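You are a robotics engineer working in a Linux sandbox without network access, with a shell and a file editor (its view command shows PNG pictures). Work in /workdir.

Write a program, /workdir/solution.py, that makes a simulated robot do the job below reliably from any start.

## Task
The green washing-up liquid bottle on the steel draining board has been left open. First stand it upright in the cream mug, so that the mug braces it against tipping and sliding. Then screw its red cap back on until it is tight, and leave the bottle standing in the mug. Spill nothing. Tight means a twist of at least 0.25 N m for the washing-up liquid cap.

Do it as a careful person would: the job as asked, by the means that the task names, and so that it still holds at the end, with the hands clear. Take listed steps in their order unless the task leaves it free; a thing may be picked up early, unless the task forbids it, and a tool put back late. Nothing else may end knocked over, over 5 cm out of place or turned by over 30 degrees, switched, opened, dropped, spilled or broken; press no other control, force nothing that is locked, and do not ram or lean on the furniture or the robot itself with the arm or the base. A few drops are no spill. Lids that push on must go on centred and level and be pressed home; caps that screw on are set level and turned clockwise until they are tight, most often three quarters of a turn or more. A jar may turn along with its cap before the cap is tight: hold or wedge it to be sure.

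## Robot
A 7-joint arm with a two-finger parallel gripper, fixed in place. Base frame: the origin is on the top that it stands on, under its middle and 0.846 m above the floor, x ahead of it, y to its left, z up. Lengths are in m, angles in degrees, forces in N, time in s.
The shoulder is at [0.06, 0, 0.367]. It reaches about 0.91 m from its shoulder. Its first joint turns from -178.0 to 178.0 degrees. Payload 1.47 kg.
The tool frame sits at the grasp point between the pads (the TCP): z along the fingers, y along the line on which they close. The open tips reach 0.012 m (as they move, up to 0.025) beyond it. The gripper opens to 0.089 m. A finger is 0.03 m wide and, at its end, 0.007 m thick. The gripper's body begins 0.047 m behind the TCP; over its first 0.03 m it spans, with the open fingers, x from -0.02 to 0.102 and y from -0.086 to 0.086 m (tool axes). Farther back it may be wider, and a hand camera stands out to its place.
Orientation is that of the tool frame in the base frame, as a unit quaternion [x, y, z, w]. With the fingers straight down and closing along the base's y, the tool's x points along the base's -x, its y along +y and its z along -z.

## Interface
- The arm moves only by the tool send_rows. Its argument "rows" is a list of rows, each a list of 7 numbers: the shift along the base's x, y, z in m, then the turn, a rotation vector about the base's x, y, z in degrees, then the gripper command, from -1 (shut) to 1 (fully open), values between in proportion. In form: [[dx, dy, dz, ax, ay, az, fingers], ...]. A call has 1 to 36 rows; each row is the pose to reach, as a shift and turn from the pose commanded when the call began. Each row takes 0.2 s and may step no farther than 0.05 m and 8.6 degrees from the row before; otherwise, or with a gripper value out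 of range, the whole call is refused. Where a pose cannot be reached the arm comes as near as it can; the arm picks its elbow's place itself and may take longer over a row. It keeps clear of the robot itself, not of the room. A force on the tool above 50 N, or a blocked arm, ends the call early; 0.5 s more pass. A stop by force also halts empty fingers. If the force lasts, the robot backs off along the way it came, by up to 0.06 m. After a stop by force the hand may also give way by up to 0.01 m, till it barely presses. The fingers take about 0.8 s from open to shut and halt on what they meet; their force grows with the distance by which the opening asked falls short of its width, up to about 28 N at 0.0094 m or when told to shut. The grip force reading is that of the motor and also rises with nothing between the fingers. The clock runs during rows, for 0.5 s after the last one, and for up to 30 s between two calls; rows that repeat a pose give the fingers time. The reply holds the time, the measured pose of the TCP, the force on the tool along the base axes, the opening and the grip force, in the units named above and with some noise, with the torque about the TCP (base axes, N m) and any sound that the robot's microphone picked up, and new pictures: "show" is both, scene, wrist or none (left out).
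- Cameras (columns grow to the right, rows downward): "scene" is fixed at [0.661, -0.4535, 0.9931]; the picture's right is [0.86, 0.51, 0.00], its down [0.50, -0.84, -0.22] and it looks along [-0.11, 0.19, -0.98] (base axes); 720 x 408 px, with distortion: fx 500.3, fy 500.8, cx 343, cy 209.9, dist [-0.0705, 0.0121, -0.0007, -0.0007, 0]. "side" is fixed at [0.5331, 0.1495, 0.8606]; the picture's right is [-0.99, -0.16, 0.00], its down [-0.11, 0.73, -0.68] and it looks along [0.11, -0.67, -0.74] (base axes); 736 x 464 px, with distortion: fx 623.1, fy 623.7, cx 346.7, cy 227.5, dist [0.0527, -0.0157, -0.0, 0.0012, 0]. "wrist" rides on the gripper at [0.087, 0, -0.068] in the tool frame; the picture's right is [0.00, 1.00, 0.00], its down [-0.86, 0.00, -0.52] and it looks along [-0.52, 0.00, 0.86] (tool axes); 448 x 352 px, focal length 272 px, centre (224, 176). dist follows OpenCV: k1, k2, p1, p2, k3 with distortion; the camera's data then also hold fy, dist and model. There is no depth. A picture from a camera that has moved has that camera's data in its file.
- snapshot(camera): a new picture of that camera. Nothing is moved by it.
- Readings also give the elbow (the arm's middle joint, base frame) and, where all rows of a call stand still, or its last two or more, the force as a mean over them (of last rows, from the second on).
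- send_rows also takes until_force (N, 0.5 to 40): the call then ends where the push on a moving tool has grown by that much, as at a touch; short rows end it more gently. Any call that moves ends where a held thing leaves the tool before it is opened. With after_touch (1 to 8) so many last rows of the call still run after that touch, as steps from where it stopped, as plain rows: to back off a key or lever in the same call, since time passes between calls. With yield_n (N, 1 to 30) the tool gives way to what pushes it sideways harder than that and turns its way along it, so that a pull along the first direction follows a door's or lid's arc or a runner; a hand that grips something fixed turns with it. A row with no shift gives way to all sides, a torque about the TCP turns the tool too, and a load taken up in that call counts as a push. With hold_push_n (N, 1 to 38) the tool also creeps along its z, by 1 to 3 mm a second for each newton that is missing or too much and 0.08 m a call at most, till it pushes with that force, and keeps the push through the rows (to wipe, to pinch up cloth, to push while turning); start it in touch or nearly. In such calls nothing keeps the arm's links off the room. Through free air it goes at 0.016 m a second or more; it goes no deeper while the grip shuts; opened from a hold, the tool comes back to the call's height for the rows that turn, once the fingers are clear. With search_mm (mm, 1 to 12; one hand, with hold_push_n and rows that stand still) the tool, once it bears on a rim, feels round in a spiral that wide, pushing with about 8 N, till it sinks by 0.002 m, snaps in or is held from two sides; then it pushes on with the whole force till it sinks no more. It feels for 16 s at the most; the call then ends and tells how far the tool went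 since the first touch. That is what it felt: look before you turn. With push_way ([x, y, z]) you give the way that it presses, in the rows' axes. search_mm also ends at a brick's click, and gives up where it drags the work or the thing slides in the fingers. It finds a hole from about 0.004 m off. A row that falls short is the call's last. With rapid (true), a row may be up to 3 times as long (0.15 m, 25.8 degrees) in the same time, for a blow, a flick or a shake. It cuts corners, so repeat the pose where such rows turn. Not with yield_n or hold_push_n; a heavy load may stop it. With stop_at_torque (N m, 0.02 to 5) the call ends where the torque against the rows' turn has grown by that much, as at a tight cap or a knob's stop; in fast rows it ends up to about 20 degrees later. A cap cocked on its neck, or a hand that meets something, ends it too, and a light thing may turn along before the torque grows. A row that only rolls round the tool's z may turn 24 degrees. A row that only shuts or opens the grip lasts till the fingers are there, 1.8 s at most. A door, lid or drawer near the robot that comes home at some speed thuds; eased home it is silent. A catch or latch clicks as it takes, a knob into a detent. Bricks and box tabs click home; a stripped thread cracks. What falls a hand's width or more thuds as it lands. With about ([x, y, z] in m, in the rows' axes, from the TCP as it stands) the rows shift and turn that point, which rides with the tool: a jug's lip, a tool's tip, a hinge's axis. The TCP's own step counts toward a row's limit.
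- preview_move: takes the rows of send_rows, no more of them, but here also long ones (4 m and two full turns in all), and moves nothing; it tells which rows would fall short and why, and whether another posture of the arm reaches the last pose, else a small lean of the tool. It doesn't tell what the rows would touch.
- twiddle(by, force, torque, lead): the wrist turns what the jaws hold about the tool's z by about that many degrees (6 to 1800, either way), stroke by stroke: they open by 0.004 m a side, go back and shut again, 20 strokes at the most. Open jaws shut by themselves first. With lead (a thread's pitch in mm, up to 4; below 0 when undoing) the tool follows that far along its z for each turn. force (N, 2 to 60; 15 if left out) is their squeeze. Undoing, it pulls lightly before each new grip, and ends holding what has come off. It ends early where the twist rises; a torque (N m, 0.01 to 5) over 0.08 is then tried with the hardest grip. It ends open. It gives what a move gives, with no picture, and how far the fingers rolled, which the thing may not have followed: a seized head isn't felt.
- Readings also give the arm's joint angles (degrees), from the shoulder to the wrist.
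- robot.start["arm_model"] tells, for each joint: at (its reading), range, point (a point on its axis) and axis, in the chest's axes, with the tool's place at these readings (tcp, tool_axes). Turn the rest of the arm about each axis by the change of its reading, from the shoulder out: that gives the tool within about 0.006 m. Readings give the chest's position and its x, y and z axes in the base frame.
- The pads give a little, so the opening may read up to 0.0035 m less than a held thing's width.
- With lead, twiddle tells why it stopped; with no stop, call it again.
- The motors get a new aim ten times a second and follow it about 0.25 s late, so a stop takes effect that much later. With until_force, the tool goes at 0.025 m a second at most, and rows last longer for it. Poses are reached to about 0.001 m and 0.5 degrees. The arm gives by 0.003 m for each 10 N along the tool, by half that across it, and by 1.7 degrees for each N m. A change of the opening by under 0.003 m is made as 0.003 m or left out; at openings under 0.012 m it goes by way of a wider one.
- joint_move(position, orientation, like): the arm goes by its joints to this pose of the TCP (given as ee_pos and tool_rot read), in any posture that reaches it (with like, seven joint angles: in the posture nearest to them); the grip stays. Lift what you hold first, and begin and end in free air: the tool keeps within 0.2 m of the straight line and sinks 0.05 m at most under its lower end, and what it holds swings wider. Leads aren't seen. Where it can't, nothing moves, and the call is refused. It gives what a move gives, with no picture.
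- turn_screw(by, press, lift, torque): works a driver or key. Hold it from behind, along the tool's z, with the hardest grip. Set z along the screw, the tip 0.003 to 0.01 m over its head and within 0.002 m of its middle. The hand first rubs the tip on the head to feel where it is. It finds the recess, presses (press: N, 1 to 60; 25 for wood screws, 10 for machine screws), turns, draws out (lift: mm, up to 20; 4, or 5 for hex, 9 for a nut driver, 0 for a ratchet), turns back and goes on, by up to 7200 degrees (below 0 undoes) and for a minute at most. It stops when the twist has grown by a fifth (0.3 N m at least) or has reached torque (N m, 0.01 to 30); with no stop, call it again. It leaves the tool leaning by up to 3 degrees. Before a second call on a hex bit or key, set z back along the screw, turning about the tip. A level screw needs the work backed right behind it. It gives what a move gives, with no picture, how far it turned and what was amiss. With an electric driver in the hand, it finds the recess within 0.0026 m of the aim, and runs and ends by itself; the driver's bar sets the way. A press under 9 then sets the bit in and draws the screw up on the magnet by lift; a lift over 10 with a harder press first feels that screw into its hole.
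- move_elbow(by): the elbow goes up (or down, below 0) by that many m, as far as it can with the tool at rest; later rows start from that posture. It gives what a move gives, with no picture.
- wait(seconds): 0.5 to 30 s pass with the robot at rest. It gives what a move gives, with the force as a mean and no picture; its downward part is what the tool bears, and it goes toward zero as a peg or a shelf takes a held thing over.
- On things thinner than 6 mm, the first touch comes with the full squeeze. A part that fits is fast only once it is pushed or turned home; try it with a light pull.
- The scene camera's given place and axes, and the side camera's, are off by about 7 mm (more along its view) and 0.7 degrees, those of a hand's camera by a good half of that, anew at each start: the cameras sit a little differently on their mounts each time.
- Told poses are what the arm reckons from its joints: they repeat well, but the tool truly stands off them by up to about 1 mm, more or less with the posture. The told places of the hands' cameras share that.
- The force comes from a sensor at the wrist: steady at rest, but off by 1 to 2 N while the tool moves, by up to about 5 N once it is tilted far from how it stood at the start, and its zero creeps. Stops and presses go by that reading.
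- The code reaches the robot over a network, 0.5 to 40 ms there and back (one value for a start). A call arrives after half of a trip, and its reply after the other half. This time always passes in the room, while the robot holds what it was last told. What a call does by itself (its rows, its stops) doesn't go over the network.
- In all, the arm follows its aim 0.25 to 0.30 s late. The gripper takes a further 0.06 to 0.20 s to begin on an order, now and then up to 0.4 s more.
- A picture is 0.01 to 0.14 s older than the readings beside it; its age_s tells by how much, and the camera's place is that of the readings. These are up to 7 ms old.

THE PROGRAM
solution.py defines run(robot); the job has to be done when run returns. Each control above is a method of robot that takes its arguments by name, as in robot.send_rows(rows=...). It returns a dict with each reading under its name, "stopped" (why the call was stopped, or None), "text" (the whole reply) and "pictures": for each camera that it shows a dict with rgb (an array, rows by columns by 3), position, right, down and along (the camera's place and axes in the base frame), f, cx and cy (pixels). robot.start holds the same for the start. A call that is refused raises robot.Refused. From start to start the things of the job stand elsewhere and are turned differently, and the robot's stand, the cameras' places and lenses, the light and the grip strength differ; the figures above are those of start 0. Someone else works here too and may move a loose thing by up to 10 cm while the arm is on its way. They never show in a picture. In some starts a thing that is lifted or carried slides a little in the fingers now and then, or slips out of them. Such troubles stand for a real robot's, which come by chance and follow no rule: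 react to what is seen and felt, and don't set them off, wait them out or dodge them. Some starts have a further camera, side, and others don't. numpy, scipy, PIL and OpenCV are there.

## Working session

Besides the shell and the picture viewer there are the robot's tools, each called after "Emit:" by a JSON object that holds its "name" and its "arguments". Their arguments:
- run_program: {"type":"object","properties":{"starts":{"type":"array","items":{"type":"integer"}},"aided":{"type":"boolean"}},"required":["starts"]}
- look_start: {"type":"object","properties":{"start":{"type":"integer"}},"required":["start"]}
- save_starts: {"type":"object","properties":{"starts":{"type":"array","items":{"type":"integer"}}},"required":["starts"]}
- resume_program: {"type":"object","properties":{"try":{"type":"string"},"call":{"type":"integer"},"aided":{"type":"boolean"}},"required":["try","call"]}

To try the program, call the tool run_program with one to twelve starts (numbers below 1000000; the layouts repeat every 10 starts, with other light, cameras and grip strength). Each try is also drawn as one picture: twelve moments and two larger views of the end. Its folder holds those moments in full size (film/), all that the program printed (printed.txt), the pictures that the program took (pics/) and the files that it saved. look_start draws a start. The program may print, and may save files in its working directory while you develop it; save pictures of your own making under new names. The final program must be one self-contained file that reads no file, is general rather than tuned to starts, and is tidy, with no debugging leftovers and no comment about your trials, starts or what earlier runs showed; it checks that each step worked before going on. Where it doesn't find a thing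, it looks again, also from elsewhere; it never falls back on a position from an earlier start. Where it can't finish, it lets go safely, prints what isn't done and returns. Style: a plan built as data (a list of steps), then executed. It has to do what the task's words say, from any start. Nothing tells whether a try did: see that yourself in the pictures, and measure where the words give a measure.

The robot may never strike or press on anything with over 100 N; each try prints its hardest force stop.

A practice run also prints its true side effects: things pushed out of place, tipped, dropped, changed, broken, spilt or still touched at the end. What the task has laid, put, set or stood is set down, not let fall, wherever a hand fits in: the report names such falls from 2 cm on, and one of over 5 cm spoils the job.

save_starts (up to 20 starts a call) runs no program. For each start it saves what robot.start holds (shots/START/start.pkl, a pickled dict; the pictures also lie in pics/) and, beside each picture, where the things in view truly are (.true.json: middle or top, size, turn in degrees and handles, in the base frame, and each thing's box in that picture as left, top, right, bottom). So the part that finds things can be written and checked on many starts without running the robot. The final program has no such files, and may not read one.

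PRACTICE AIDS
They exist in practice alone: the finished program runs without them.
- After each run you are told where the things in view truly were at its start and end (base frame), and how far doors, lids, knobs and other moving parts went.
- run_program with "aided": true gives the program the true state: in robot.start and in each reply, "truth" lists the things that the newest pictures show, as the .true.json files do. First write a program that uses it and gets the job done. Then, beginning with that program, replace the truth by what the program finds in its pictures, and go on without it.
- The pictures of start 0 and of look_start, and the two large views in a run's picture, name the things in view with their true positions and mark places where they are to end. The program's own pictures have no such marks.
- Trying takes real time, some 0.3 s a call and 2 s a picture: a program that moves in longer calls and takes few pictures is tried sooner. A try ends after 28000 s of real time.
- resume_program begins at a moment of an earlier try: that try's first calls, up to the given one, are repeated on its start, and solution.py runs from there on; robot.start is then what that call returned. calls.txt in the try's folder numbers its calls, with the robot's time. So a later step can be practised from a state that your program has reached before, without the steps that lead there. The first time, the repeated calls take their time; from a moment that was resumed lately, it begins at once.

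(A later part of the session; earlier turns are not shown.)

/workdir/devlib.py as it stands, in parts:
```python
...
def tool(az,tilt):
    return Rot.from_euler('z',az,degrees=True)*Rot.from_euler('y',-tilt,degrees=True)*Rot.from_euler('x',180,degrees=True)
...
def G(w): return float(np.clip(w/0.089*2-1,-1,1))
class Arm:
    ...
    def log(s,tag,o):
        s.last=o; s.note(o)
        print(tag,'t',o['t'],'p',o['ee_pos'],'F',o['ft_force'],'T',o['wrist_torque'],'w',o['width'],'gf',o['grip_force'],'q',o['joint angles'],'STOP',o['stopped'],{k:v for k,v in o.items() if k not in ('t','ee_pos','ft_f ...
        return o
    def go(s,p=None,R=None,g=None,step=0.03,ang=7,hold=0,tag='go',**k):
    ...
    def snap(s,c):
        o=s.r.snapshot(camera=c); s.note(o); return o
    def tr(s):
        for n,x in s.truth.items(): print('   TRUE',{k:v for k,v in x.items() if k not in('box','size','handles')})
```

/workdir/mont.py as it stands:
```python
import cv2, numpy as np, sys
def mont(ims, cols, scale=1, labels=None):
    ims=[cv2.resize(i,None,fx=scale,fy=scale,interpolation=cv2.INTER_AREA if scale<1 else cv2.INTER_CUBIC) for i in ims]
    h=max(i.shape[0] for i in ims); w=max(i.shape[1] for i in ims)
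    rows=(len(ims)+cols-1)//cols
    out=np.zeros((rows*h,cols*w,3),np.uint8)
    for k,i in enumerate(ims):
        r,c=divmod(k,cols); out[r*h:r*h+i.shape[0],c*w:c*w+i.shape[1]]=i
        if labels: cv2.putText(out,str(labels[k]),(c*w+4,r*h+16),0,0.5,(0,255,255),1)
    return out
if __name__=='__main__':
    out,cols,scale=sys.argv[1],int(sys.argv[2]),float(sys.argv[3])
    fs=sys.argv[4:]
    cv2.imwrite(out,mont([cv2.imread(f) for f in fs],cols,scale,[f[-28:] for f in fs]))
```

```bash
cd /workdir; ls runs/002_start0 runs/002_start0/pics | head -120 | tr '\n' ' '; grep -v -e cloth -e plant -e "china" -e "'mug'" runs/002_start0/printed.txt | sed 's/{"joints allow.*//' | cut -c1-220
```

```text
runs/002_start0: calls.txt film film.png pics printed.txt solution.py  runs/002_start0/pics: 000_scene.json 000_scene.png 000_side.json 000_side.png 000_wrist.json 000_wrist.png 002_wrist.json 002_wrist.png 003_wrist.json 003_wrist.png 005_wrist.json 005_wrist.png 006_wrist.json 006_wrist.png 007_scene.json 007_scene.png 007_wrist.json 007_wrist.png 009_side.json 009_side.png 010_scene.json 010_scene.png 010_wrist.json 010_wrist.png 011_side.json 011_side.png 014_scene.json 014_scene.png 014_wrist.json 014_wrist.png 015_side.json 015_side.png 017_scene.json 017_scene.png 017_wrist.json 017_wrist.png 019_scene.json 019_scene.png 019_wrist.json 019_wrist.png 020_scene.json 020_scene.png 020_wrist.json 020_wrist.png 021_side.json 021_side.png 022_scene.json 022_scene.png 022_wrist.json 022_wrist.png 023_side.json 023_side.png 024_scene.json 024_scene.png 024_wrist.json 024_wrist.png 025_scene.json 025_scene.png 025_wrist.json 025_wrist.png 026_side.json 026_side.png 027_wrist.json 027_wrist.png 028_wrist.json 028_wrist.png 029_wrist.json 029_wrist.png 030_side.json 030_side.png 032_wrist.json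 032_wrist.png 033_side.json 033_side.png 035_scene.json 035_scene.png 035_wrist.json 035_wrist.png 036_side.json 036_side.png 037_scene.json 037_scene.png 037_wrist.json 037_wrist.png 038_side.json 038_side.png 039_scene.json 039_scene.png 039_wrist.json 039_wrist.png 040_side.json 040_side.png ['Refused', 'start']
jm t 3.9 p [0.48, -0.2003, 0.3602] F [-0.2, 0.2, 0.1] T [-0.02, -0.03, -0.01] w 0.0888 gf 0.1 q [-24.1, -15.6, -1.4, 134.5, -0.2, 41.0, -0.5] STOP None {}
go t 6.6 p [0.6507, -0.4045, 0.2876] F [-0.3, -0.3, 0.4] T [0.04, -0.02, 0.05] w 0.0888 gf 0.1 q [-34.0, 30.3, 0.9, 108.1, 7.3, -8.6, -6.9] STOP None 
go t 7.5 p [0.6923, -0.4323, 0.2581] F [-0.7, -0.2, 0.2] T [0.02, -0.05, 0.05] w 0.0888 gf 0.1 q [-33.8, 41.8, 0.4, 94.2, 6.9, -6.1, -6.6] STOP None 
go t 8.6 p [0.7327, -0.4597, 0.2575] F [-0.5, -0.3, 0.1] T [0.02, -0.05, 0.05] w 0.0888 gf 0.0 q [-32.0, 51.2, -2.8, 73.5, 6.6, 10.4, -4.6] STOP None 
go t 9.5 p [0.7333, -0.4602, 0.2393] F [-0.5, -0.4, 0.1] T [0.04, -0.05, 0.06] w 0.0888 gf 0.2 q [-32.3, 53.1, -2.4, 73.3, 6.7, 8.6, -4.8] STOP None 
go t 11.5 p [0.7333, -0.4602, 0.2391] F [-0.4, -0.3, 0.2] T [0.04, -0.03, 0.06] w 0.0397 gf 0.1 q [-32.3, 53.1, -2.4, 73.4, 6.7, 8.6, -4.8] STOP None {'mean force': [-0.46, -0.36, 0.15], "joints allow a turn about the to
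close hi t 13.3 p [0.7334, -0.4597, 0.2404] F [0.1, 0.2, 2.7] T [0.11, -0.17, 0.06] w 0.0152 gf 27.7 q [-32.5, 53.0, -2.0, 73.5, 6.8, 8.4, -5.0] STOP None {'mean force': [-0.1, 0.14, 1.7], "joints allow a turn about the 
   TRUE {'name': 'washing-up liquid bottle', 'centre': [0.73, -0.458, 0.143], 'yaw': 156.0, 'tilt': 1, 'foot_top_z': [0.051, 0.235]}
   TRUE {'name': 'washing-up liquid cap', 'centre': [0.594, -0.368, 0.06], 'yaw': 135.0, 'tilt': 0, 'foot_top_z': [0.052, 0.068]}
go t 15.4 p [0.7331, -0.46, 0.2393] F [-0.4, -0.2, 0.1] T [0.02, -0.03, 0.03] w 0.06 gf 0.0 q [-32.2, 53.1, -2.6, 73.4, 6.7, 8.8, -4.7] STOP None {'mean force': [-0.36, -0.13, 0.62], "joints allow a turn about the tool's
go t 16.4 p [0.733, -0.4596, 0.2223] F [-0.7, -0.4, 0.0] T [0.04, -0.07, 0.07] w 0.06 gf 0.0 q [-32.3, 54.8, -2.3, 73.2, 6.7, 7.2, -4.8] STOP None 
close ring t 18.4 p [0.733, -0.4597, 0.2224] F [-0.1, -0.6, 0.9] T [0.03, -0.06, 0.05] w 0.0224 gf 27.9 q [-32.3, 54.8, -2.3, 73.2, 6.8, 7.1, -4.8] STOP None {'mean force': [-0.38, -0.44, 0.52], "joints allow a turn abou
   TRUE {'name': 'washing-up liquid bottle', 'centre': [0.728, -0.457, 0.143], 'yaw': 150.0, 'tilt': 1, 'foot_top_z': [0.052, 0.235]}
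   TRUE {'name': 'washing-up liquid cap', 'centre': [0.594, -0.368, 0.06], 'yaw': 135.0, 'tilt': 0, 'foot_top_z': [0.052, 0.068]}
wait t 19.9 p [0.733, -0.4597, 0.2224] F [-0.3, -0.5, 1.1] T [0.01, -0.09, 0.05] w 0.0224 gf 27.7 q [-32.3, 54.8, -2.3, 73.2, 6.8, 7.1, -4.8] STOP None {'mean force': [-0.26, -0.55, 1.06]}
go t 21.5 p [0.7332, -0.46, 0.2421] F [-0.4, -0.2, -0.7] T [0.03, -0.03, 0.04] w 0.0221 gf 28.0 q [-32.2, 52.8, -2.6, 73.3, 6.7, 9.1, -4.7] STOP None {'mean force': [-0.49, -0.26, -0.72], "joints allow a turn about the t
   TRUE {'name': 'washing-up liquid bottle', 'centre': [0.727, -0.458, 0.163], 'yaw': 151.0, 'tilt': 2, 'foot_top_z': [0.071, 0.255]}
   TRUE {'name': 'washing-up liquid cap', 'centre': [0.594, -0.368, 0.06], 'yaw': 135.0, 'tilt': 0, 'foot_top_z': [0.052, 0.068]}
wait t 23.1 p [0.7332, -0.46, 0.242] F [-0.5, -0.1, -0.8] T [0.01, -0.04, 0.04] w 0.0221 gf 28.0 q [-32.2, 52.8, -2.6, 73.3, 6.7, 9.1, -4.7] STOP None {'mean force': [-0.5, -0.26, -0.8]}
go t 25.1 p [0.692, -0.4317, 0.3367] F [-0.4, -0.4, -0.8] T [0.04, -0.06, 0.06] w 0.0221 gf 28.6 q [-30.9, 34.3, -3.8, 88.8, 6.4, 12.2, -4.5] STOP None 
   TRUE {'name': 'washing-up liquid bottle', 'centre': [0.686, -0.43, 0.257], 'yaw': 151.0, 'tilt': 2, 'foot_top_z': [0.165, 0.349]}
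   TRUE {'name': 'washing-up liquid cap', 'centre': [0.594, -0.368, 0.06], 'yaw': 135.0, 'tilt': 0, 'foot_top_z': [0.052, 0.068]}
go t 27.9 p [0.6998, -0.2466, 0.3368] F [-0.5, -0.4, -0.7] T [0.04, -0.05, 0.05] w 0.0221 gf 27.9 q [-19.7, 19.8, -1.1, 111.4, 3.7, 3.8, -3.2] STOP None 
   TRUE {'name': 'washing-up liquid bottle', 'centre': [0.694, -0.246, 0.258], 'yaw': 165.0, 'tilt': 1, 'foot_top_z': [0.166, 0.35]}
   TRUE {'name': 'washing-up liquid cap', 'centre': [0.594, -0.368, 0.06], 'yaw': 135.0, 'tilt': 0, 'foot_top_z': [0.052, 0.068]}
go t 30.0 p [0.6999, -0.2473, 0.3122] F [-0.9, -0.1, -1.3] T [0.0, -0.09, 0.04] w 0.0144 gf 28.0 q [-20.3, 22.3, -0.3, 112.5, 4.1, -0.1, -3.7] STOP stopped in row 4: the force on the tool changed by as much as was asked;
t: 30.0
ee_pos: [0.6999, -0.2473, 0.3122]
tool_rot: [0.907, -0.168, 0.379, 0.069]
ft_force: [-0.9, -0.1, -1.3]
wrist_torque: [0.0, -0.09, 0.04]
width: 0.0144
grip_force: 28.0
joint angles: [-20.3, 22.3, -0.3, 112.5, 4.1, -0.1, -3.7]
elbow: [0.21, -0.056, 0.618]
joints allow a turn about the tool's z of: [230.0, -230.0]
chest position: [-0.0001, 0.0001, 0.3671]
chest axes: [[1.0, 0.0, 0.0], [0.0, 1.0, 0.0], [0.0, 0.0, 1.0]]
stopped in row 4: the force on the tool changed by as much as was asked; the commanded pose now lies on the row's line, as far along as the tool got
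   TRUE {'name': 'washing-up liquid bottle', 'centre': [0.692, -0.247, 0.225], 'yaw': 168.0, 'tilt': 6, 'foot_top_z': [0.131, 0.32]}
   TRUE {'name': 'washing-up liquid cap', 'centre': [0.594, -0.368, 0.06], 'yaw': 135.0, 'tilt': 0, 'foot_top_z': [0.052, 0.068]}
go t 32.0 p [0.6998, -0.2466, 0.3132] F [-0.5, -0.3, 0.3] T [0.04, -0.03, 0.05] w 0.0592 gf 0.1 q [-20.0, 22.1, -0.7, 112.5, 4.0, 0.3, -3.5] STOP None {'mean force': [-0.58, -0.34, 0.1], "joints allow a turn about the to
   TRUE {'name': 'washing-up liquid bottle', 'centre': [0.7, -0.248, 0.151], 'yaw': 167.0, 'tilt': 2, 'foot_top_z': [0.058, 0.243]}
   TRUE {'name': 'washing-up liquid cap', 'centre': [0.594, -0.368, 0.06], 'yaw': 135.0, 'tilt': 0, 'foot_top_z': [0.052, 0.068]}
go t 33.0 p [0.6997, -0.2468, 0.3532] F [-0.5, -0.2, 0.3] T [0.03, -0.01, 0.05] w 0.0592 gf 0.1 q [-19.2, 18.4, -1.7, 110.5, 3.5, 6.0, -3.0] STOP None 
   TRUE {'name': 'washing-up liquid bottle', 'centre': [0.698, -0.248, 0.151], 'yaw': 167.0, 'tilt': 2, 'foot_top_z': [0.058, 0.243]}
   TRUE {'name': 'washing-up liquid cap', 'centre': [0.594, -0.368, 0.06], 'yaw': 135.0, 'tilt': 0, 'foot_top_z': [0.052, 0.068]}
go t 35.2 p [0.5943, -0.368, 0.3014] F [-0.3, 0.0, 0.0] T [-0.01, -0.03, 0.0] w 0.0592 gf 0.1 q [-29.9, 38.5, -7.4, 67.1, 4.8, 74.9, -2.6] STOP None 
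go t 37.0 p [0.5944, -0.3677, 0.1223] F [0.0, 0.0, 0.2] T [-0.02, 0.0, 0.0] w 0.0592 gf 0.0 q [-29.8, 49.3, -6.6, 79.0, 6.3, 52.2, -3.6] STOP None 
go t 38.0 p [0.5944, -0.3679, 0.0862] F [-0.2, -0.1, 0.2] T [0.01, -0.02, -0.01] w 0.0403 gf 0.1 q [-30.0, 53.1, -6.3, 78.6, 6.6, 48.9, -3.8] STOP None 
go t 40.1 p [0.5941, -0.3677, 0.0765] F [0.1, -0.2, 0.6] T [0.0, -0.02, -0.02] w 0.0403 gf 0.1 q [-30.1, 54.1, -6.2, 78.4, 6.7, 47.9, -3.8] STOP stopped in row 7: the force on the tool changed by as much as was asked; th
go t 41.0 p [0.5936, -0.3676, 0.0805] F [-0.2, 0.0, 0.0] T [0.0, -0.03, -0.01] w 0.0403 gf 0.0 q [-30.0, 53.6, -6.2, 78.6, 6.7, 48.3, -3.8] STOP None 
go t 42.7 p [0.5936, -0.3676, 0.0804] F [-0.1, 0.0, 0.0] T [-0.01, -0.02, 0.0] w 0.0296 gf 27.9 q [-30.0, 53.6, -6.2, 78.6, 6.7, 48.3, -3.8] STOP None {'mean force': [-0.17, -0.01, 0.03], "joints allow a turn about the t
   TRUE {'name': 'washing-up liquid bottle', 'centre': [0.698, -0.25, 0.15], 'yaw': 167.0, 'tilt': 0, 'foot_top_z': [0.059, 0.242]}
   TRUE {'name': 'washing-up liquid cap', 'centre': [0.594, -0.368, 0.06], 'yaw': 135.0, 'tilt': 0, 'foot_top_z': [0.052, 0.068]}
go t 43.8 p [0.5933, -0.3677, 0.1306] F [0.0, -0.1, -0.2] T [0.0, 0.01, -0.01] w 0.0296 gf 27.1 q [-29.7, 48.4, -6.7, 79.1, 6.2, 53.1, -3.6] STOP None 
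   TRUE {'name': 'washing-up liquid bottle', 'centre': [0.698, -0.25, 0.15], 'yaw': 167.0, 'tilt': 0, 'foot_top_z': [0.059, 0.242]}
   TRUE {'name': 'washing-up liquid cap', 'centre': [0.594, -0.368, 0.11], 'yaw': 135.0, 'tilt': 0, 'foot_top_z': [0.102, 0.118]}
go t 45.6 p [0.5934, -0.3678, 0.2894] F [-0.3, 0.1, -0.2] T [-0.01, -0.03, -0.01] w 0.0296 gf 28.2 q [-29.6, 38.6, -7.8, 68.9, 5.0, 73.1, -2.8] STOP None 
   TRUE {'name': 'washing-up liquid bottle', 'centre': [0.698, -0.25, 0.15], 'yaw': 167.0, 'tilt': 0, 'foot_top_z': [0.059, 0.242]}
   TRUE {'name': 'washing-up liquid cap', 'centre': [0.594, -0.368, 0.269], 'yaw': 135.0, 'tilt': 0, 'foot_top_z': [0.261, 0.277]}
```

View /workdir/runs/002_start0/film.png

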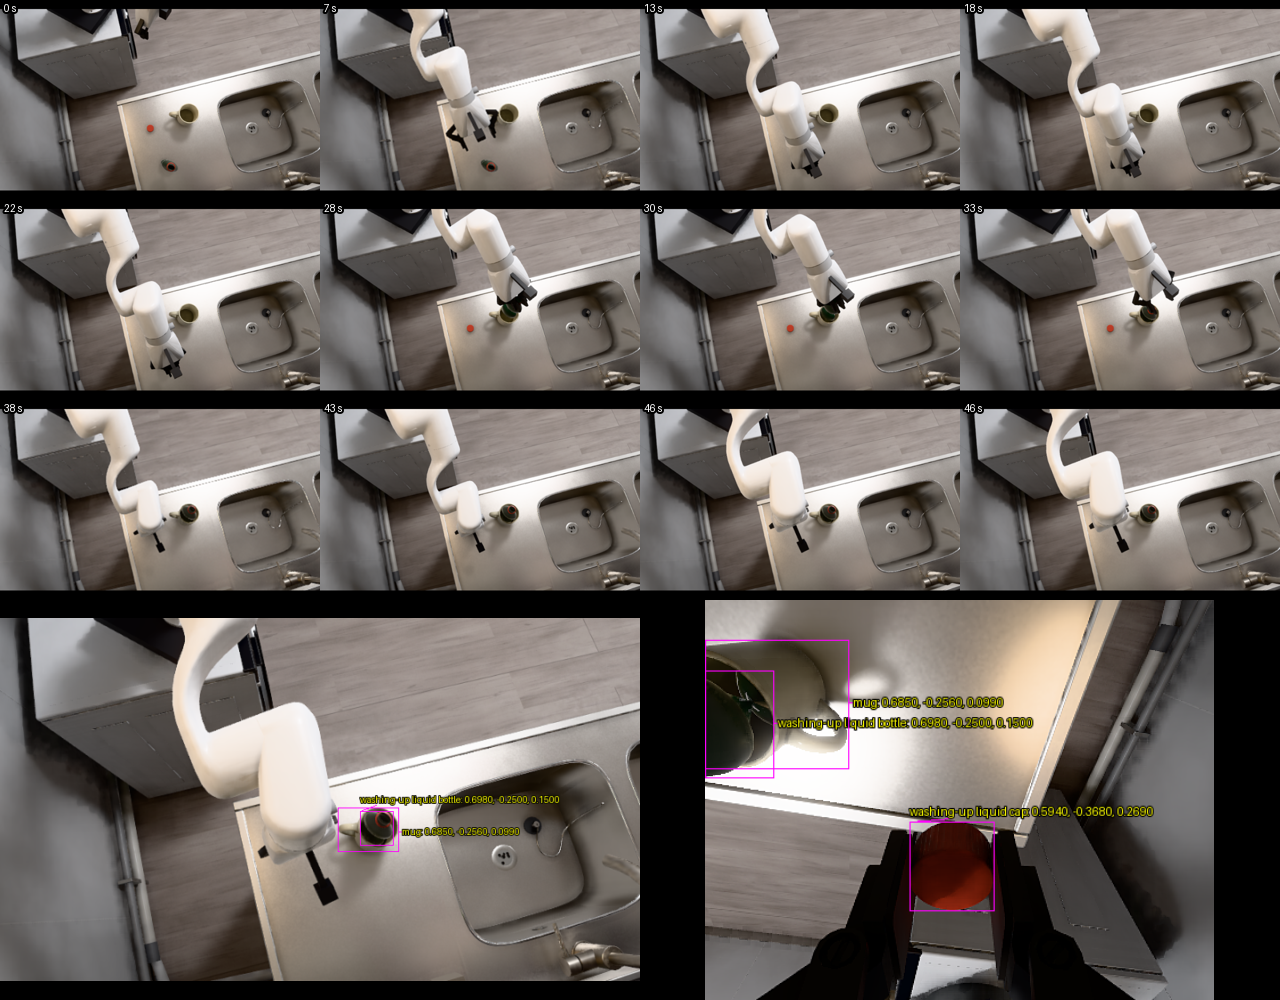

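```bash
cd /workdir; python3 mont.py v/a.png 4 1 runs/002_start0/pics/0{02,03,05,06,07,10,14,20,22,25,29,35}_wrist.png
python3 -c "
import cv2
from mont import mont
import numpy as np
ids=['009','011','015','021','023','026','033','036']
box=[(180,100),(180,100),(180,100),(170,180),(170,180),(170,180),(260,160),(260,160)]
ims=[(255*(cv2.imread(f'runs/002_start0/pics/{i}_side.png')[y:y+260,x:x+200]/255.)**0.55).astype(np.uint8) for i,(x,y) in zip(ids,box)]
cv2.imwrite('v/b.png',mont(ims,4,2.2,ids))"
```

```text
(no output)
```

View /workdir/v/a.png

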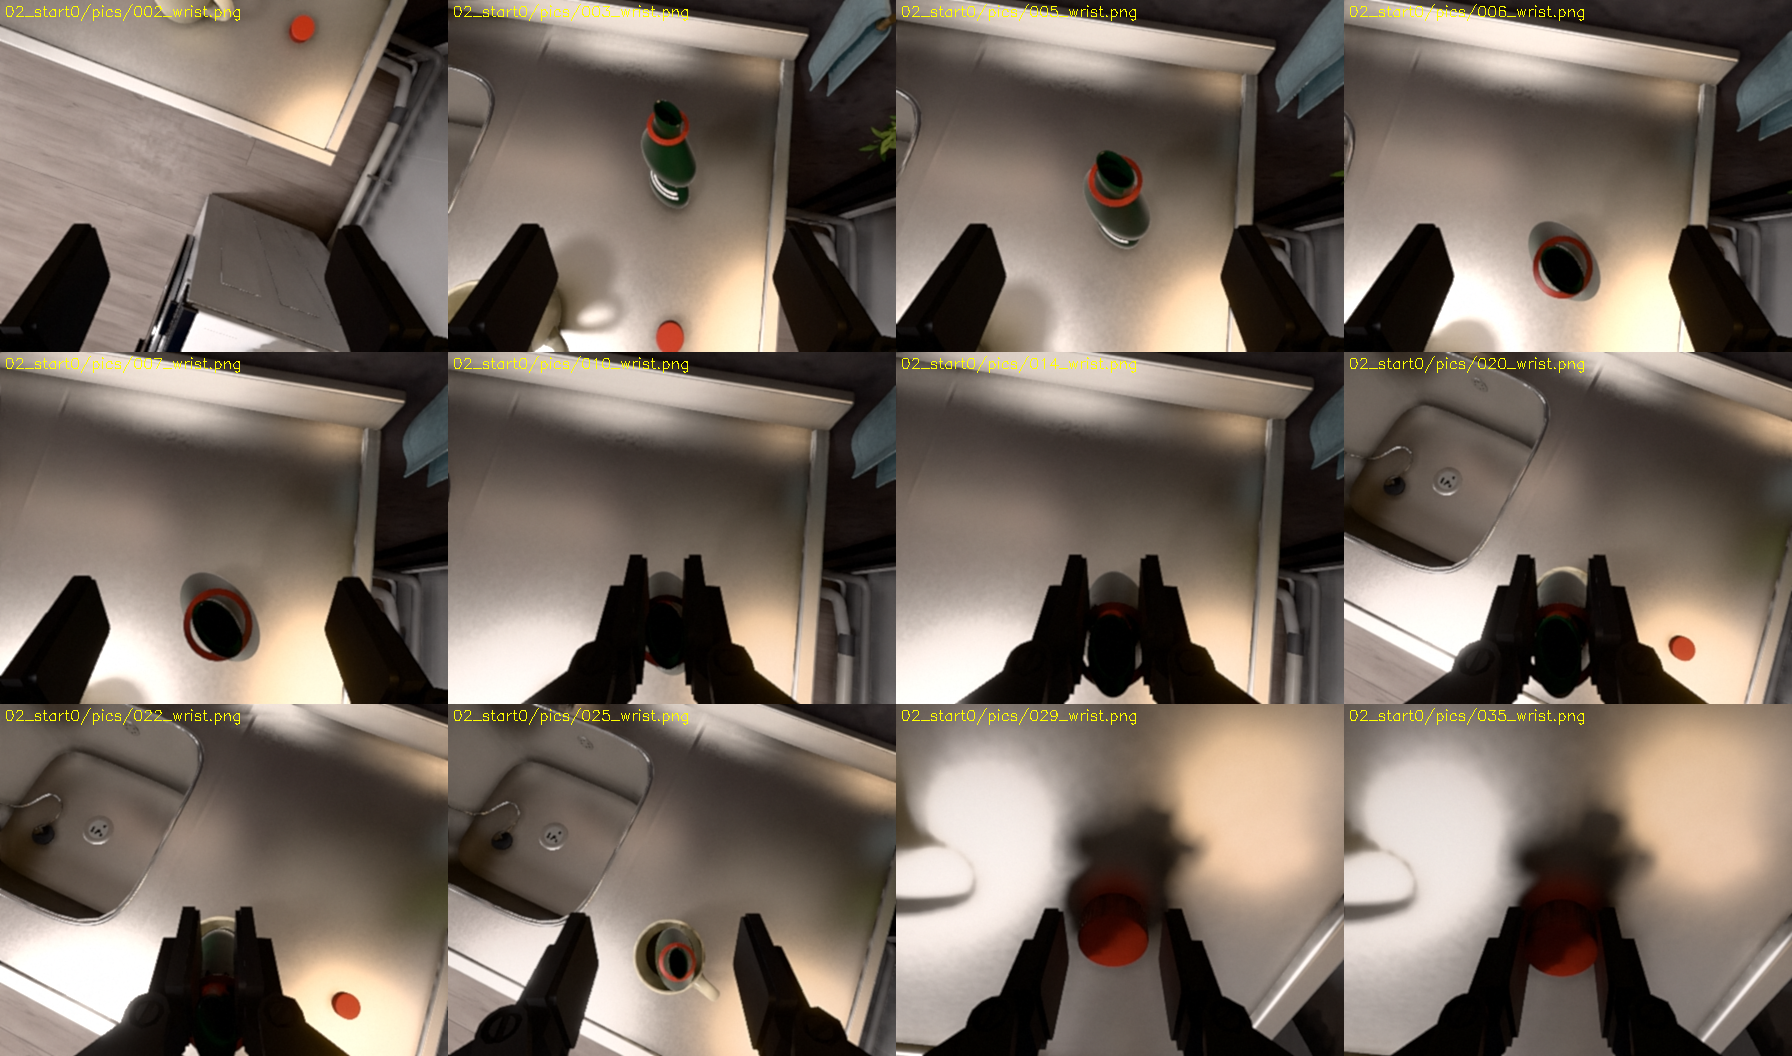

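View /workdir/v/b.png

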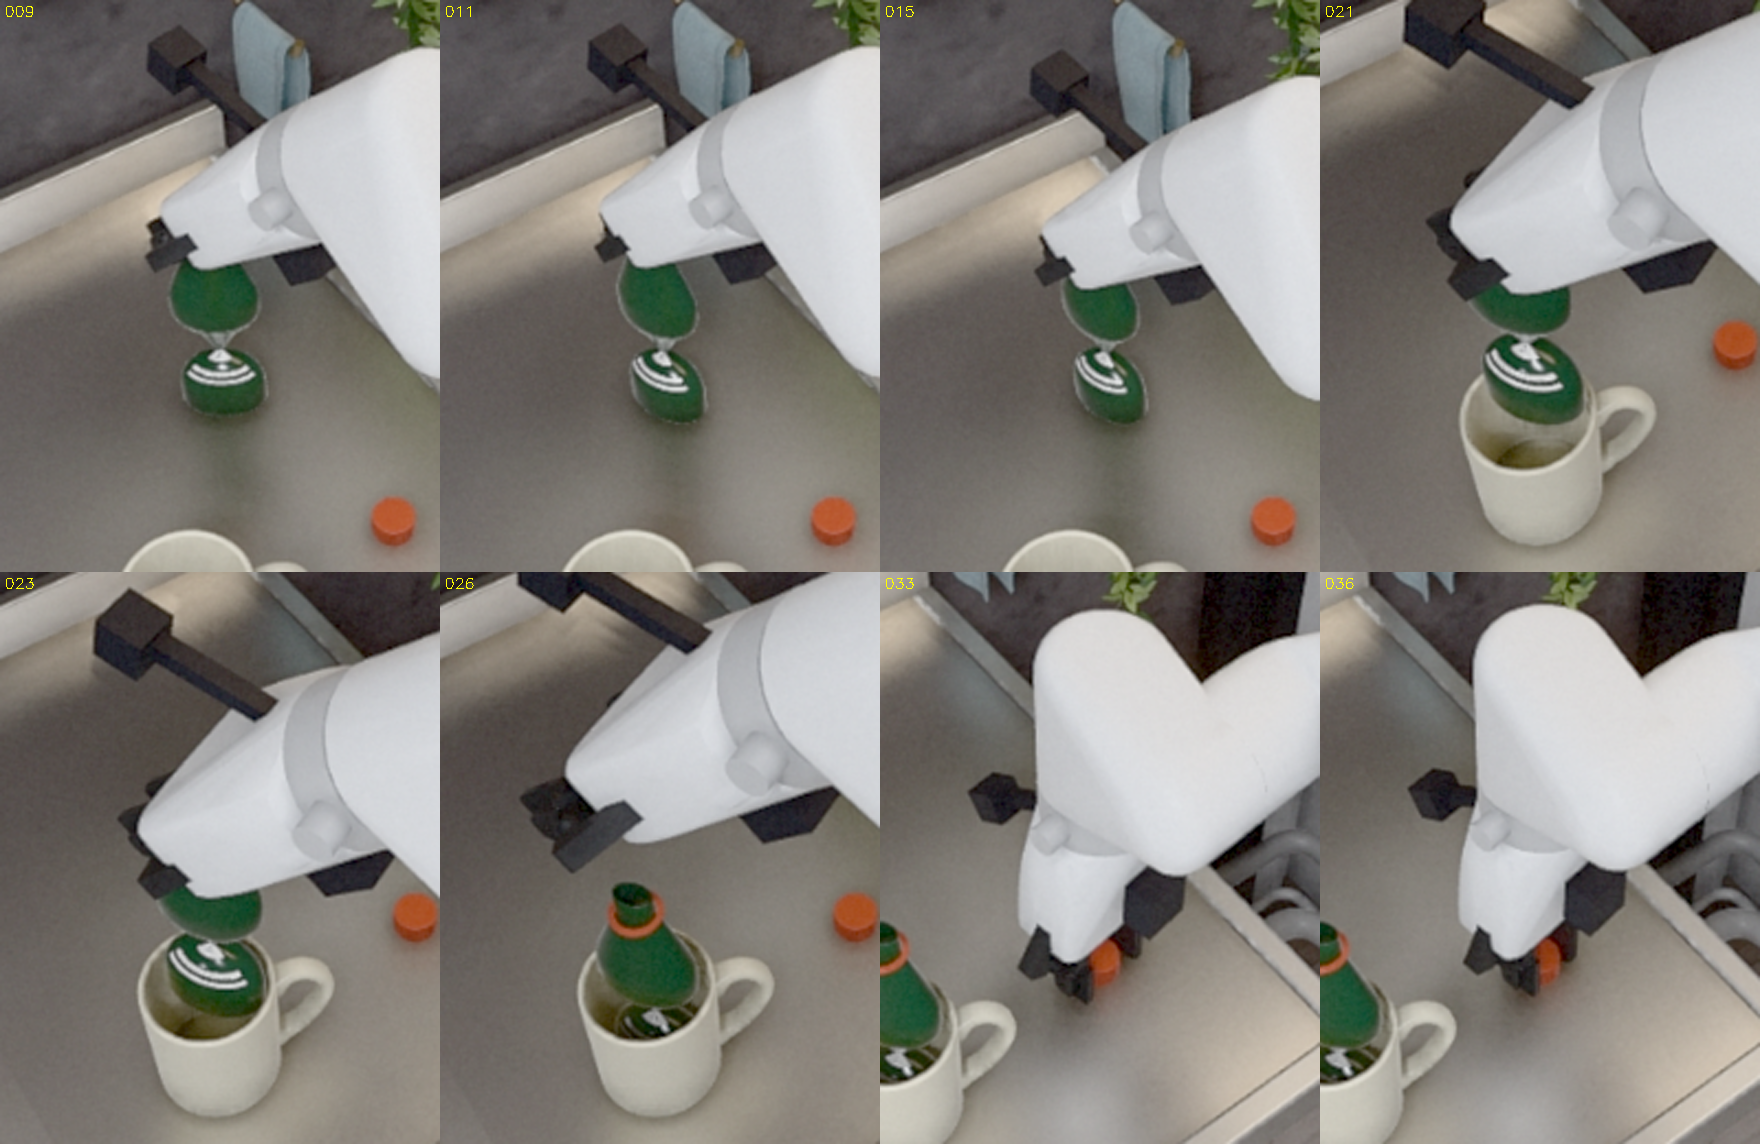

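```bash
cd /workdir; tail -5 runs/002_start0/calls.txt | cut -c1-200
python3 - <<'E'
s=open('devlib.py').read()
s=s.replace("'chest axes')})","'chest axes') and 'joints allow' not in k})")
s=s.replace("""        for n,x in s.truth.items(): print('   TRUE',{k:v for k,v in x.items() if k not in('box','size','handles')})""","""        print('   TRUE',' | '.join(f"{n[-6:]} {x.get('centre',x.get('top'))} yaw {x.get('yaw')} tilt {x.get('tilt')}" for n,x in s.truth.items() if 'washing-up l' in n or 'china' in n))""")
s=s.replace("'q',o['joint angles'],","'q',[round(x) for x in o['joint angles']],")
open('devlib.py','w').write(s)
E
cat > e2.py <<'E'
def run(robot):
    a=Arm(robot); a.snap('side'); a.tr()
    B=np.array(a.truth['washing-up liquid bottle']['centre']); C=np.array(a.truth['washing-up liquid cap']['centre'])
    a.go([B[0]-0.0005,B[1],0.29],tool(90,0),show='wrist',hold=1); a.tr()
    a.go(a.p+[0,0,-0.02],show='wrist',hold=1); a.tr()
    a.go(a.p+[0,0,-0.025],step=0.001,until_force=3,show='wrist'); a.snap('side'); a.tr()
    a.go(hold=8,hold_push_n=10,show='wrist'); print(a.last['text']); a.tr()
    for i in range(9):
        a.go(R=Rot.from_euler('z',-30,degrees=True)*a.R,ang=6,hold_push_n=15,stop_at_torque=0.35,show='wrist'); a.tr()
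    a.snap('side')
    a.go(g=G(0.045),hold=3,show='wrist'); a.tr()
E
cat devlib.py e2.py > solution.py
```

```text
34 42.8 s snapshot
35 43.8 s send_rows
36 43.8 s snapshot
37 45.6 s send_rows
38 45.7 s snapshot
```

Emit:
{"name": "resume_program", "arguments": {"try": "runs/002_start0", "call": 38, "aided": true}}

```text
start 0: the program ran to its end; ended at 74 s after 17 calls; force stops 0; side effects: none; picture: runs/003_start0/film.png
truly, at the start (base frame, m): washing-up liquid bottle middle [0.733, -0.46, 0.143], turned -173.0 degrees; china mug top [0.7, -0.247, 0.059], turned -152.0 degrees; mug middle [0.684, -0.256, 0.099], turned -152.0 degrees; washing-up liquid cap middle [0.594, -0.368, 0.06], turned 135.0 degrees
truly, at the end (base frame, m): washing-up liquid bottle middle [0.703, -0.251, 0.151], turned 148.0 degrees; china mug top [0.701, -0.248, 0.059], turned -151.0 degrees; washing-up liquid cap middle [0.711, -0.246, 0.238], turned -8.0 degrees; mug middle [0.685, -0.256, 0.099], turned -151.0 degrees
truly, parts that move: pedal bin lid turns from 0 (shut) to 75 (open) degrees: -0 at the start, -0 to -0 on the way, -0 at the end
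.0 tilt 0 | na mug [0.701, -0.248, 0.059] yaw -151.0 tilt None | id cap [0.7, -0.25, 0.239] yaw -161.0 tilt 0
go t 61.9 p [0.6999, -0.2513, 0.2599] F [-1.6, 1.1, 14.4] T [0.16, 0.1, 0.01] w 0.0296 gf 27.7 q [-21, 50, -1, 54, 1, 75, -22] STOP None {}
   TRUE bottle [0.7, -0.251, 0.15] yaw 167.0 tilt 0 | na mug [0.701, -0.248, 0.059] yaw -151.0 tilt None | id cap [0.701, -0.251, 0.239] yaw 169.0 tilt 0
go t 63.5 p [0.7002, -0.2513, 0.2595] F [-1.9, 1.0, 14.7] T [0.04, 0.11, 0.01] w 0.0296 gf 27.7 q [-18, 50, -6, 54, 5, 76, 7] STOP None {}
   TRUE bottle [0.7, -0.251, 0.15] yaw 167.0 tilt 1 | na mug [0.701, -0.248, 0.059] yaw -151.0 tilt None | id cap [0.701, -0.252, 0.239] yaw 139.0 tilt 0
go t 65.1 p [0.6999, -0.2511, 0.259] F [-1.6, 1.0, 14.6] T [0.02, 0.16, 0.01] w 0.0296 gf 27.7 q [-16, 50, -11, 54, 9, 75, 35] STOP None {}
   TRUE bottle [0.7, -0.252, 0.15] yaw 165.0 tilt 1 | na mug [0.701, -0.248, 0.059] yaw -151.0 tilt None | id cap [0.7, -0.252, 0.238] yaw 110.0 tilt 1
go t 66.7 p [0.6997, -0.2513, 0.2587] F [-1.4, 0.3, 14.5] T [-0.02, 0.32, 0.02] w 0.0296 gf 27.6 q [-13, 51, -16, 54, 13, 76, 64] STOP None {}
   TRUE bottle [0.7, -0.252, 0.15] yaw 164.0 tilt 1 | na mug [0.701, -0.248, 0.059] yaw -151.0 tilt None | id cap [0.7, -0.253, 0.238] yaw 79.0 tilt 1
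go t 68.5 p [0.6996, -0.2509, 0.2583] F [-0.7, 0.1, 14.6] T [0.0, 0.26, 0.02] w 0.0296 gf 28.6 q [-11, 52, -21, 54, 17, 76, 92] STOP None {}
   TRUE bottle [0.7, -0.252, 0.15] yaw 163.0 tilt 1 | na mug [0.701, -0.248, 0.059] yaw -151.0 tilt None | id cap [0.699, -0.252, 0.238] yaw 49.0 tilt 1
go t 70.3 p [0.7003, -0.2505, 0.258] F [0.1, 0.5, 14.4] T [0.04, 0.11, 0.01] w 0.0296 gf 27.8 q [-9, 52, -26, 54, 21, 77, 120] STOP None {}
   TRUE bottle [0.7, -0.251, 0.15] yaw 161.0 tilt 1 | na mug [0.701, -0.248, 0.059] yaw -151.0 tilt None | id cap [0.699, -0.251, 0.237] yaw 20.0 tilt 1
go t 72.1 p [0.7004, -0.2526, 0.2578] F [-1.2, -0.7, 15.5] T [-0.03, 0.18, 0.05] w 0.0296 gf 27.8 q [-7, 53, -30, 54, 24, 77, 149] STOP None {}
   TRUE bottle [0.699, -0.254, 0.15] yaw 146.0 tilt 0 | na mug [0.701, -0.248, 0.059] yaw -151.0 tilt None | id cap [0.699, -0.253, 0.237] yaw -10.0 tilt 0
go t 74.3 p [0.7003, -0.2528, 0.2579] F [-0.2, 0.0, 0.0] T [-0.01, -0.02, 0.0] w 0.0445 gf 0.0 q [-7, 53, -30, 54, 24, 77, 149] STOP None {'mean force': [-0.13, 0.01, 0.06]}
   TRUE bottle [0.703, -0.251, 0.151] yaw 148.0 tilt 6 | na mug [0.701, -0.248, 0.059] yaw -151.0 tilt None | id cap [0.711, -0.246, 0.238] yaw -8.0 tilt 6
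```

```bash
cd /workdir; head -36 runs/003_start0/printed.txt | cut -c1-260; ls runs/003_start0/pics | tr '\n' ' '; python3 mont.py v/a.png 4 1 $(ls runs/003_start0/pics/*wrist.png | sed -n '1,4p;7p;10p;13,14p')
```

```text
   TRUE bottle [0.698, -0.25, 0.15] yaw 167.0 tilt 0 | na mug [0.701, -0.248, 0.059] yaw -151.0 tilt None | id cap [0.594, -0.368, 0.269] yaw 135.0 tilt 0
go t 50.2 p [0.6978, -0.2499, 0.29] F [-0.2, 0.0, 0.1] T [0.0, -0.02, -0.01] w 0.0296 gf 28.2 q [-28, 51, 14, 49, -11, 81, -107] STOP None {}
   TRUE bottle [0.698, -0.25, 0.15] yaw 167.0 tilt 0 | na mug [0.701, -0.248, 0.059] yaw -151.0 tilt None | id cap [0.698, -0.249, 0.269] yaw -101.0 tilt 0
go t 51.2 p [0.6976, -0.2504, 0.27] F [-0.2, 0.1, 0.1] T [-0.02, -0.04, -0.01] w 0.0296 gf 28.2 q [-28, 50, 14, 53, -11, 78, -107] STOP None {}
   TRUE bottle [0.698, -0.25, 0.15] yaw 167.0 tilt 0 | na mug [0.701, -0.248, 0.059] yaw -151.0 tilt None | id cap [0.697, -0.25, 0.249] yaw -101.0 tilt 0
go t 54.4 p [0.698, -0.2501, 0.2611] F [-0.2, -0.2, 0.6] T [0.03, -0.03, 0.0] w 0.0296 gf 28.1 q [-28, 50, 14, 54, -11, 76, -107] STOP stopped in row 13: the force on the tool changed by as much as was asked; the commanded pose now lies on the row's line, as f
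   TRUE bottle [0.698, -0.25, 0.15] yaw 170.0 tilt 0 | na mug [0.701, -0.248, 0.059] yaw -151.0 tilt None | id cap [0.698, -0.249, 0.24] yaw -101.0 tilt 0
go t 56.8 p [0.6986, -0.2505, 0.2607] F [-1.5, 0.3, 9.7] T [0.13, 0.26, 0.0] w 0.0296 gf 27.5 q [-28, 51, 14, 54, -11, 76, -107] STOP None {'mean force': [-1.58, 0.3, 8.52]}
t: 56.8
ee_pos: [0.6986, -0.2505, 0.2607]
tool_rot: [0.708, 0.706, -0.001, 0.002]
ft_force: [-1.5, 0.3, 9.7]
mean force: [-1.58, 0.3, 8.52]
wrist_torque: [0.13, 0.26, 0.0]
width: 0.0296
grip_force: 27.5
joint angles: [-28.3, 50.8, 13.9, 53.7, -11.2, 76.4, -106.6]
elbow: [0.2938, -0.1121, 0.513]
joints allow a turn about the tool's z of: [300.0, -70.0]
chest position: [-0.0002, 0.0001, 0.3671]
chest axes: [[1.0, 0.0, 0.0002], [0.0, 1.0, -0.0001], [-0.0002, 0.0001, 1.0]]
   TRUE bottle [0.698, -0.25, 0.15] yaw 170.0 tilt 0 | na mug [0.701, -0.248, 0.059] yaw -151.0 tilt None | id cap [0.699, -0.25, 0.24] yaw -101.0 tilt 0
go t 58.5 p [0.6992, -0.2514, 0.2603] F [-2.6, 0.9, 14.6] T [0.14, 0.42, 0.03] w 0.0296 gf 28.1 q [-26, 50, 9, 54, -7, 76, -78] STOP None {}
   TRUE bottle [0.699, -0.25, 0.15] yaw 169.0 tilt 0 | na mug [0.701, -0.248, 0.059] yaw -151.0 tilt None | id cap [0.699, -0.251, 0.24] yaw -131.0 tilt 0
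go t 60.1 p [0.6993, -0.2502, 0.2599] F [-2.0, 0.8, 14.8] T [0.19, 0.22, 0.01] w 0.0296 gf 27.7 q [-23, 50, 4, 55, -3, 75, -50] STOP None {}
   TRUE bottle [0.7, -0.25, 0.15] yaw 168.0 tilt 0 | na mug [0.701, -0.248, 0.059] yaw -151.0 tilt None | id cap [0.7, -0.25, 0.239] yaw -161.0 tilt 0
go t 61.9 p [0.6999, -0.2513, 0.2599] F [-1.6, 1.1, 14.4] T [0.16, 0.1, 0.01] w 0.0296 gf 27.7 q [-21, 50, -1, 54, 1, 75, -22] STOP None {}
   TRUE bottle [0.7, -0.251, 0.15] yaw 167.0 tilt 0 | na mug [0.701, -0.248, 0.059] yaw -151.0 tilt None | id cap [0.701, -0.251, 0.239] yaw 169.0 tilt 0
go t 63.5 p [0.7002, -0.2513, 0.2595] F [-1.9, 1.0, 14.7] T [0.04, 0.11, 0.01] w 0.0296 gf 27.7 q [-18, 50, -6, 54, 5, 76, 7] STOP None {}
   TRUE bottle [0.7, -0.251, 0.15] yaw 167.0 tilt 1 | na mug [0.701, -0.248, 0.059] yaw -151.0 tilt None | id cap [0.701, -0.252, 0.239] yaw 139.0 tilt 0
go t 65.1 p [0.6999, -0.2511, 0.259] F [-1.6, 1.0, 14.6] T [0.02, 0.16, 0.01] w 0.0296 gf 27.7 q [-16, 50, -11, 54, 9, 75, 35] STOP None {}
   TRUE bottle [0.7, -0.252, 0.15] yaw 165.0 tilt 1 | na mug [0.701, -0.248, 0.059] yaw -151.0 tilt None | id cap [0.7, -0.252, 0.238] yaw 110.0 tilt 1
go t 66.7 p [0.6997, -0.2513, 0.2587] F [-1.4, 0.3, 14.5] T [-0.02, 0.32, 0.02] w 0.0296 gf 27.6 q [-13, 51, -16, 54, 13, 76, 64] STOP None {}
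   TRUE bottle [0.7, -0.252, 0.15] yaw 164.0 tilt 1 | na mug [0.701, -0.248, 0.059] yaw -151.0 tilt None | id cap [0.7, -0.253, 0.238] yaw 79.0 tilt 1
go t 68.5 p [0.6996, -0.2509, 0.2583] F [-0.7, 0.1, 14.6] T [0.0, 0.26, 0.02] w 0.0296 gf 28.6 q [-11, 52, -21, 54, 17, 76, 92] STOP None {}
   TRUE bottle [0.7, -0.252, 0.15] yaw 163.0 tilt 1 | na mug [0.701, -0.248, 0.059] yaw -151.0 tilt None | id cap [0.699, -0.252, 0.238] yaw 49.0 tilt 1
046_side.json 046_side.png 047_side.json 047_side.png 048_wrist.json 048_wrist.png 050_wrist.json 050_wrist.png 051_wrist.json 051_wrist.png 052_side.json 052_side.png 053_wrist.json 053_wrist.png 055_wrist.json 055_wrist.png 056_wrist.json 056_wrist.png 057_wrist.json 057_wrist.png 059_wrist.json 059_wrist.png 060_wrist.json 060_wrist.png 061_wrist.json 061_wrist.png 062_wrist.json 062_wrist.png 064_wrist.json 064_wrist.png 065_wrist.json 065_wrist.png 066_side.json 066_side.png 067_wrist.json 067_wrist.png 
```

View /workdir/v/a.png

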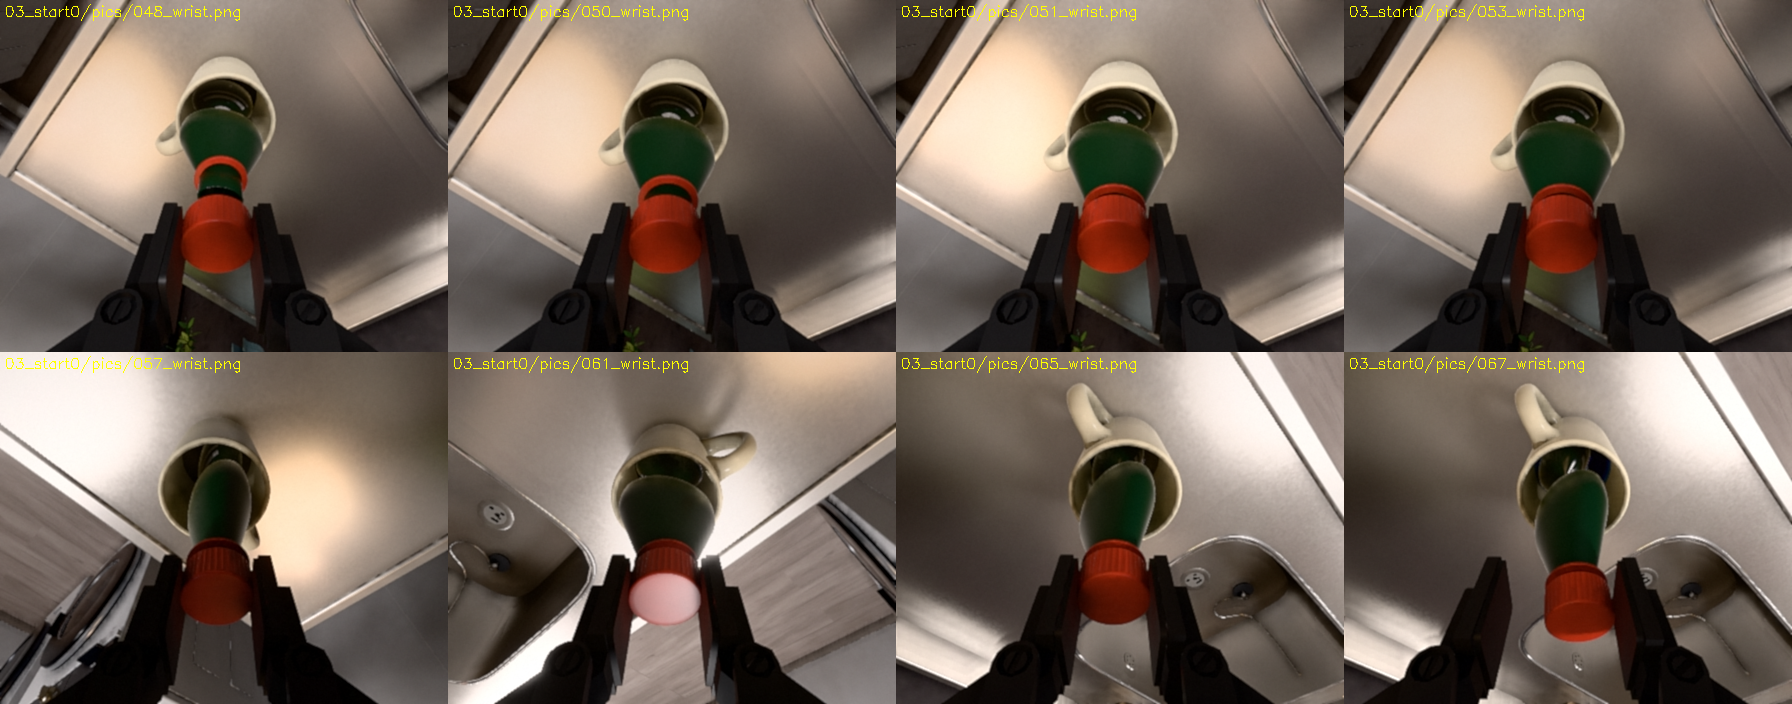

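```bash
cd /workdir; tail -4 runs/003_start0/calls.txt
cat > e3.py <<'E'
def Z(d): return Rot.from_euler('z',d,degrees=True)
def run(robot):
    a=Arm(robot); a.g=G(0.045)
    for i in range(4):
        robot.wait(seconds=0.5); a.snap('wrist'); a.tr()
    a.go(g=G(0.07),hold=2)
    a.go(R=Z(140)*a.R,ang=8); a.go(R=Z(140)*a.R,ang=8,show='wrist'); a.tr()
    C=np.array(a.truth['washing-up liquid cap']['centre'])
    a.go([C[0],C[1],0.256]);a.go(g=G(0.04),hold=1)
    a.go(g=-1,hold=3,show='wrist'); a.tr()
    for F in (15,25,36):
        a.go(hold=6,hold_push_n=F)
        for i in range(5):
            a.go(R=Z(-15)*a.R,ang=3,hold_push_n=F,stop_at_torque=0.4,show='wrist'); a.tr()
    a.snap('side')
E
cat devlib.py e3.py > solution.py
```

```text
52 70.3 s send_rows
53 72.1 s send_rows
54 72.1 s snapshot
55 74.3 s send_rows
```

Emit:
{"name": "resume_program", "arguments": {"try": "runs/003_start0", "call": 55, "aided": true}}

```text
start 0: the program ran to its end; ended at 124 s after 33 calls; force stops 0; side effects: china mug tipped; spilled 38 ml or g; china mug was pushed out of place; dish soap/cap is still touched; something was spilt; picture: runs/004_start0/film.png
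truly, at the start (base frame, m): washing-up liquid bottle middle [0.733, -0.46, 0.143], turned -173.0 degrees; china mug top [0.7, -0.247, 0.059], turned -152.0 degrees; mug middle [0.684, -0.256, 0.099], turned -152.0 degrees; washing-up liquid cap middle [0.594, -0.368, 0.06], turned 135.0 degrees
truly, at the end (base frame, m): washing-up liquid bottle middle [0.674, -0.384, 0.081], turned -171.0 degrees; china mug top [0.678, -0.478, 0.09], turned -4.0 degrees; washing-up liquid cap middle [0.673, -0.297, 0.073], turned 4.0 degrees; mug middle [0.694, -0.438, 0.101], turned -4.0 degrees; narrow sink cloth middle [0.746, -0.718, 0.14], its own corners [[0.778, -0.741, 0.082], [0.734, -0.691, 0.08], [0.714, -0.698, 0.086], [0.761, -0.743, 0.08]], 13% lying open
{'mean force': [-3.28, 2.97, 7.73]}
go t 117.4 p [0.6627, -0.2873, 0.0772] F [-2.1, 1.5, 3.6] T [0.01, -0.01, 0.08] w 0.0291 gf 28.1 q [-18, 58, -11, 71, 12, 52, 24] STOP stopped in row 3: the torque grew by the amount asked; the commanded pose is now the measured one {'stopped in row 3': 'the torque grew by the amount asked; the commanded pose is now the measured one'}
   TRUE bottle [0.711, -0.356, 0.081] yaw -137.0 tilt 95 | na mug [0.768, -0.432, 0.089] yaw 31.0 tilt None | id cap [0.661, -0.285, 0.073] yaw 39.0 tilt 95
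go t 119.2 p [0.6656, -0.2907, 0.077] F [-2.1, 1.1, 4.5] T [-0.01, 0.0, 0.09] w 0.0291 gf 27.5 q [-17, 60, -13, 69, 14, 53, 33] STOP stopped in row 5: the torque grew by the amount asked; the commanded pose is now the measured one {'stopped in row 5': 'the torque grew by the amount asked; the commanded pose is now the measured one'}
   TRUE bottle [0.701, -0.367, 0.081] yaw -147.0 tilt 95 | na mug [0.745, -0.451, 0.089] yaw 21.0 tilt None | id cap [0.664, -0.288, 0.073] yaw 29.0 tilt 95
go t 120.9 p [0.6686, -0.2941, 0.0774] F [-1.6, 1.4, 4.4] T [-0.02, 0.06, 0.08] w 0.0291 gf 27.8 q [-17, 61, -14, 67, 16, 54, 42] STOP stopped in row 4: the torque grew by the amount asked; the commanded pose is now the measured one {'stopped in row 4': 'the torque grew by the amount asked; the commanded pose is now the measured one'}
   TRUE bottle [0.691, -0.375, 0.081] yaw -156.0 tilt 95 | na mug [0.721, -0.465, 0.089] yaw 11.0 tilt None | id cap [0.667, -0.292, 0.073] yaw 19.0 tilt 95
go t 122.7 p [0.6711, -0.2972, 0.0772] F [-2.1, 1.4, 4.8] T [-0.05, 0.02, 0.08] w 0.0291 gf 28.5 q [-16, 62, -16, 65, 17, 55, 49] STOP stopped in row 5: the torque grew by the amount asked; the commanded pose is now the measured one {'stopped in row 5': 'the torque grew by the amount asked; the commanded pose is now the measured one'}
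   TRUE bottle [0.682, -0.381, 0.081] yaw -164.0 tilt 95 | na mug [0.699, -0.474, 0.089] yaw 3.0 tilt None | id cap [0.67, -0.294, 0.073] yaw 11.0 tilt 95
go t 124.4 p [0.6736, -0.2996, 0.0774] F [-1.9, 1.4, 5.4] T [-0.02, 0.02, 0.05] w 0.0291 gf 27.6 q [-16, 63, -17, 64, 18, 56, 56] STOP stopped in row 4: the torque grew by the amount asked; the commanded pose is now the measured one {'stopped in row 4': 'the torque grew by the amount asked; the commanded pose is now the measured one'}
   TRUE bottle [0.674, -0.384, 0.081] yaw -171.0 tilt 95 | na mug [0.678, -0.478, 0.09] yaw -4.0 tilt None | id cap [0.673, -0.297, 0.073] yaw 4.0 tilt 95
```

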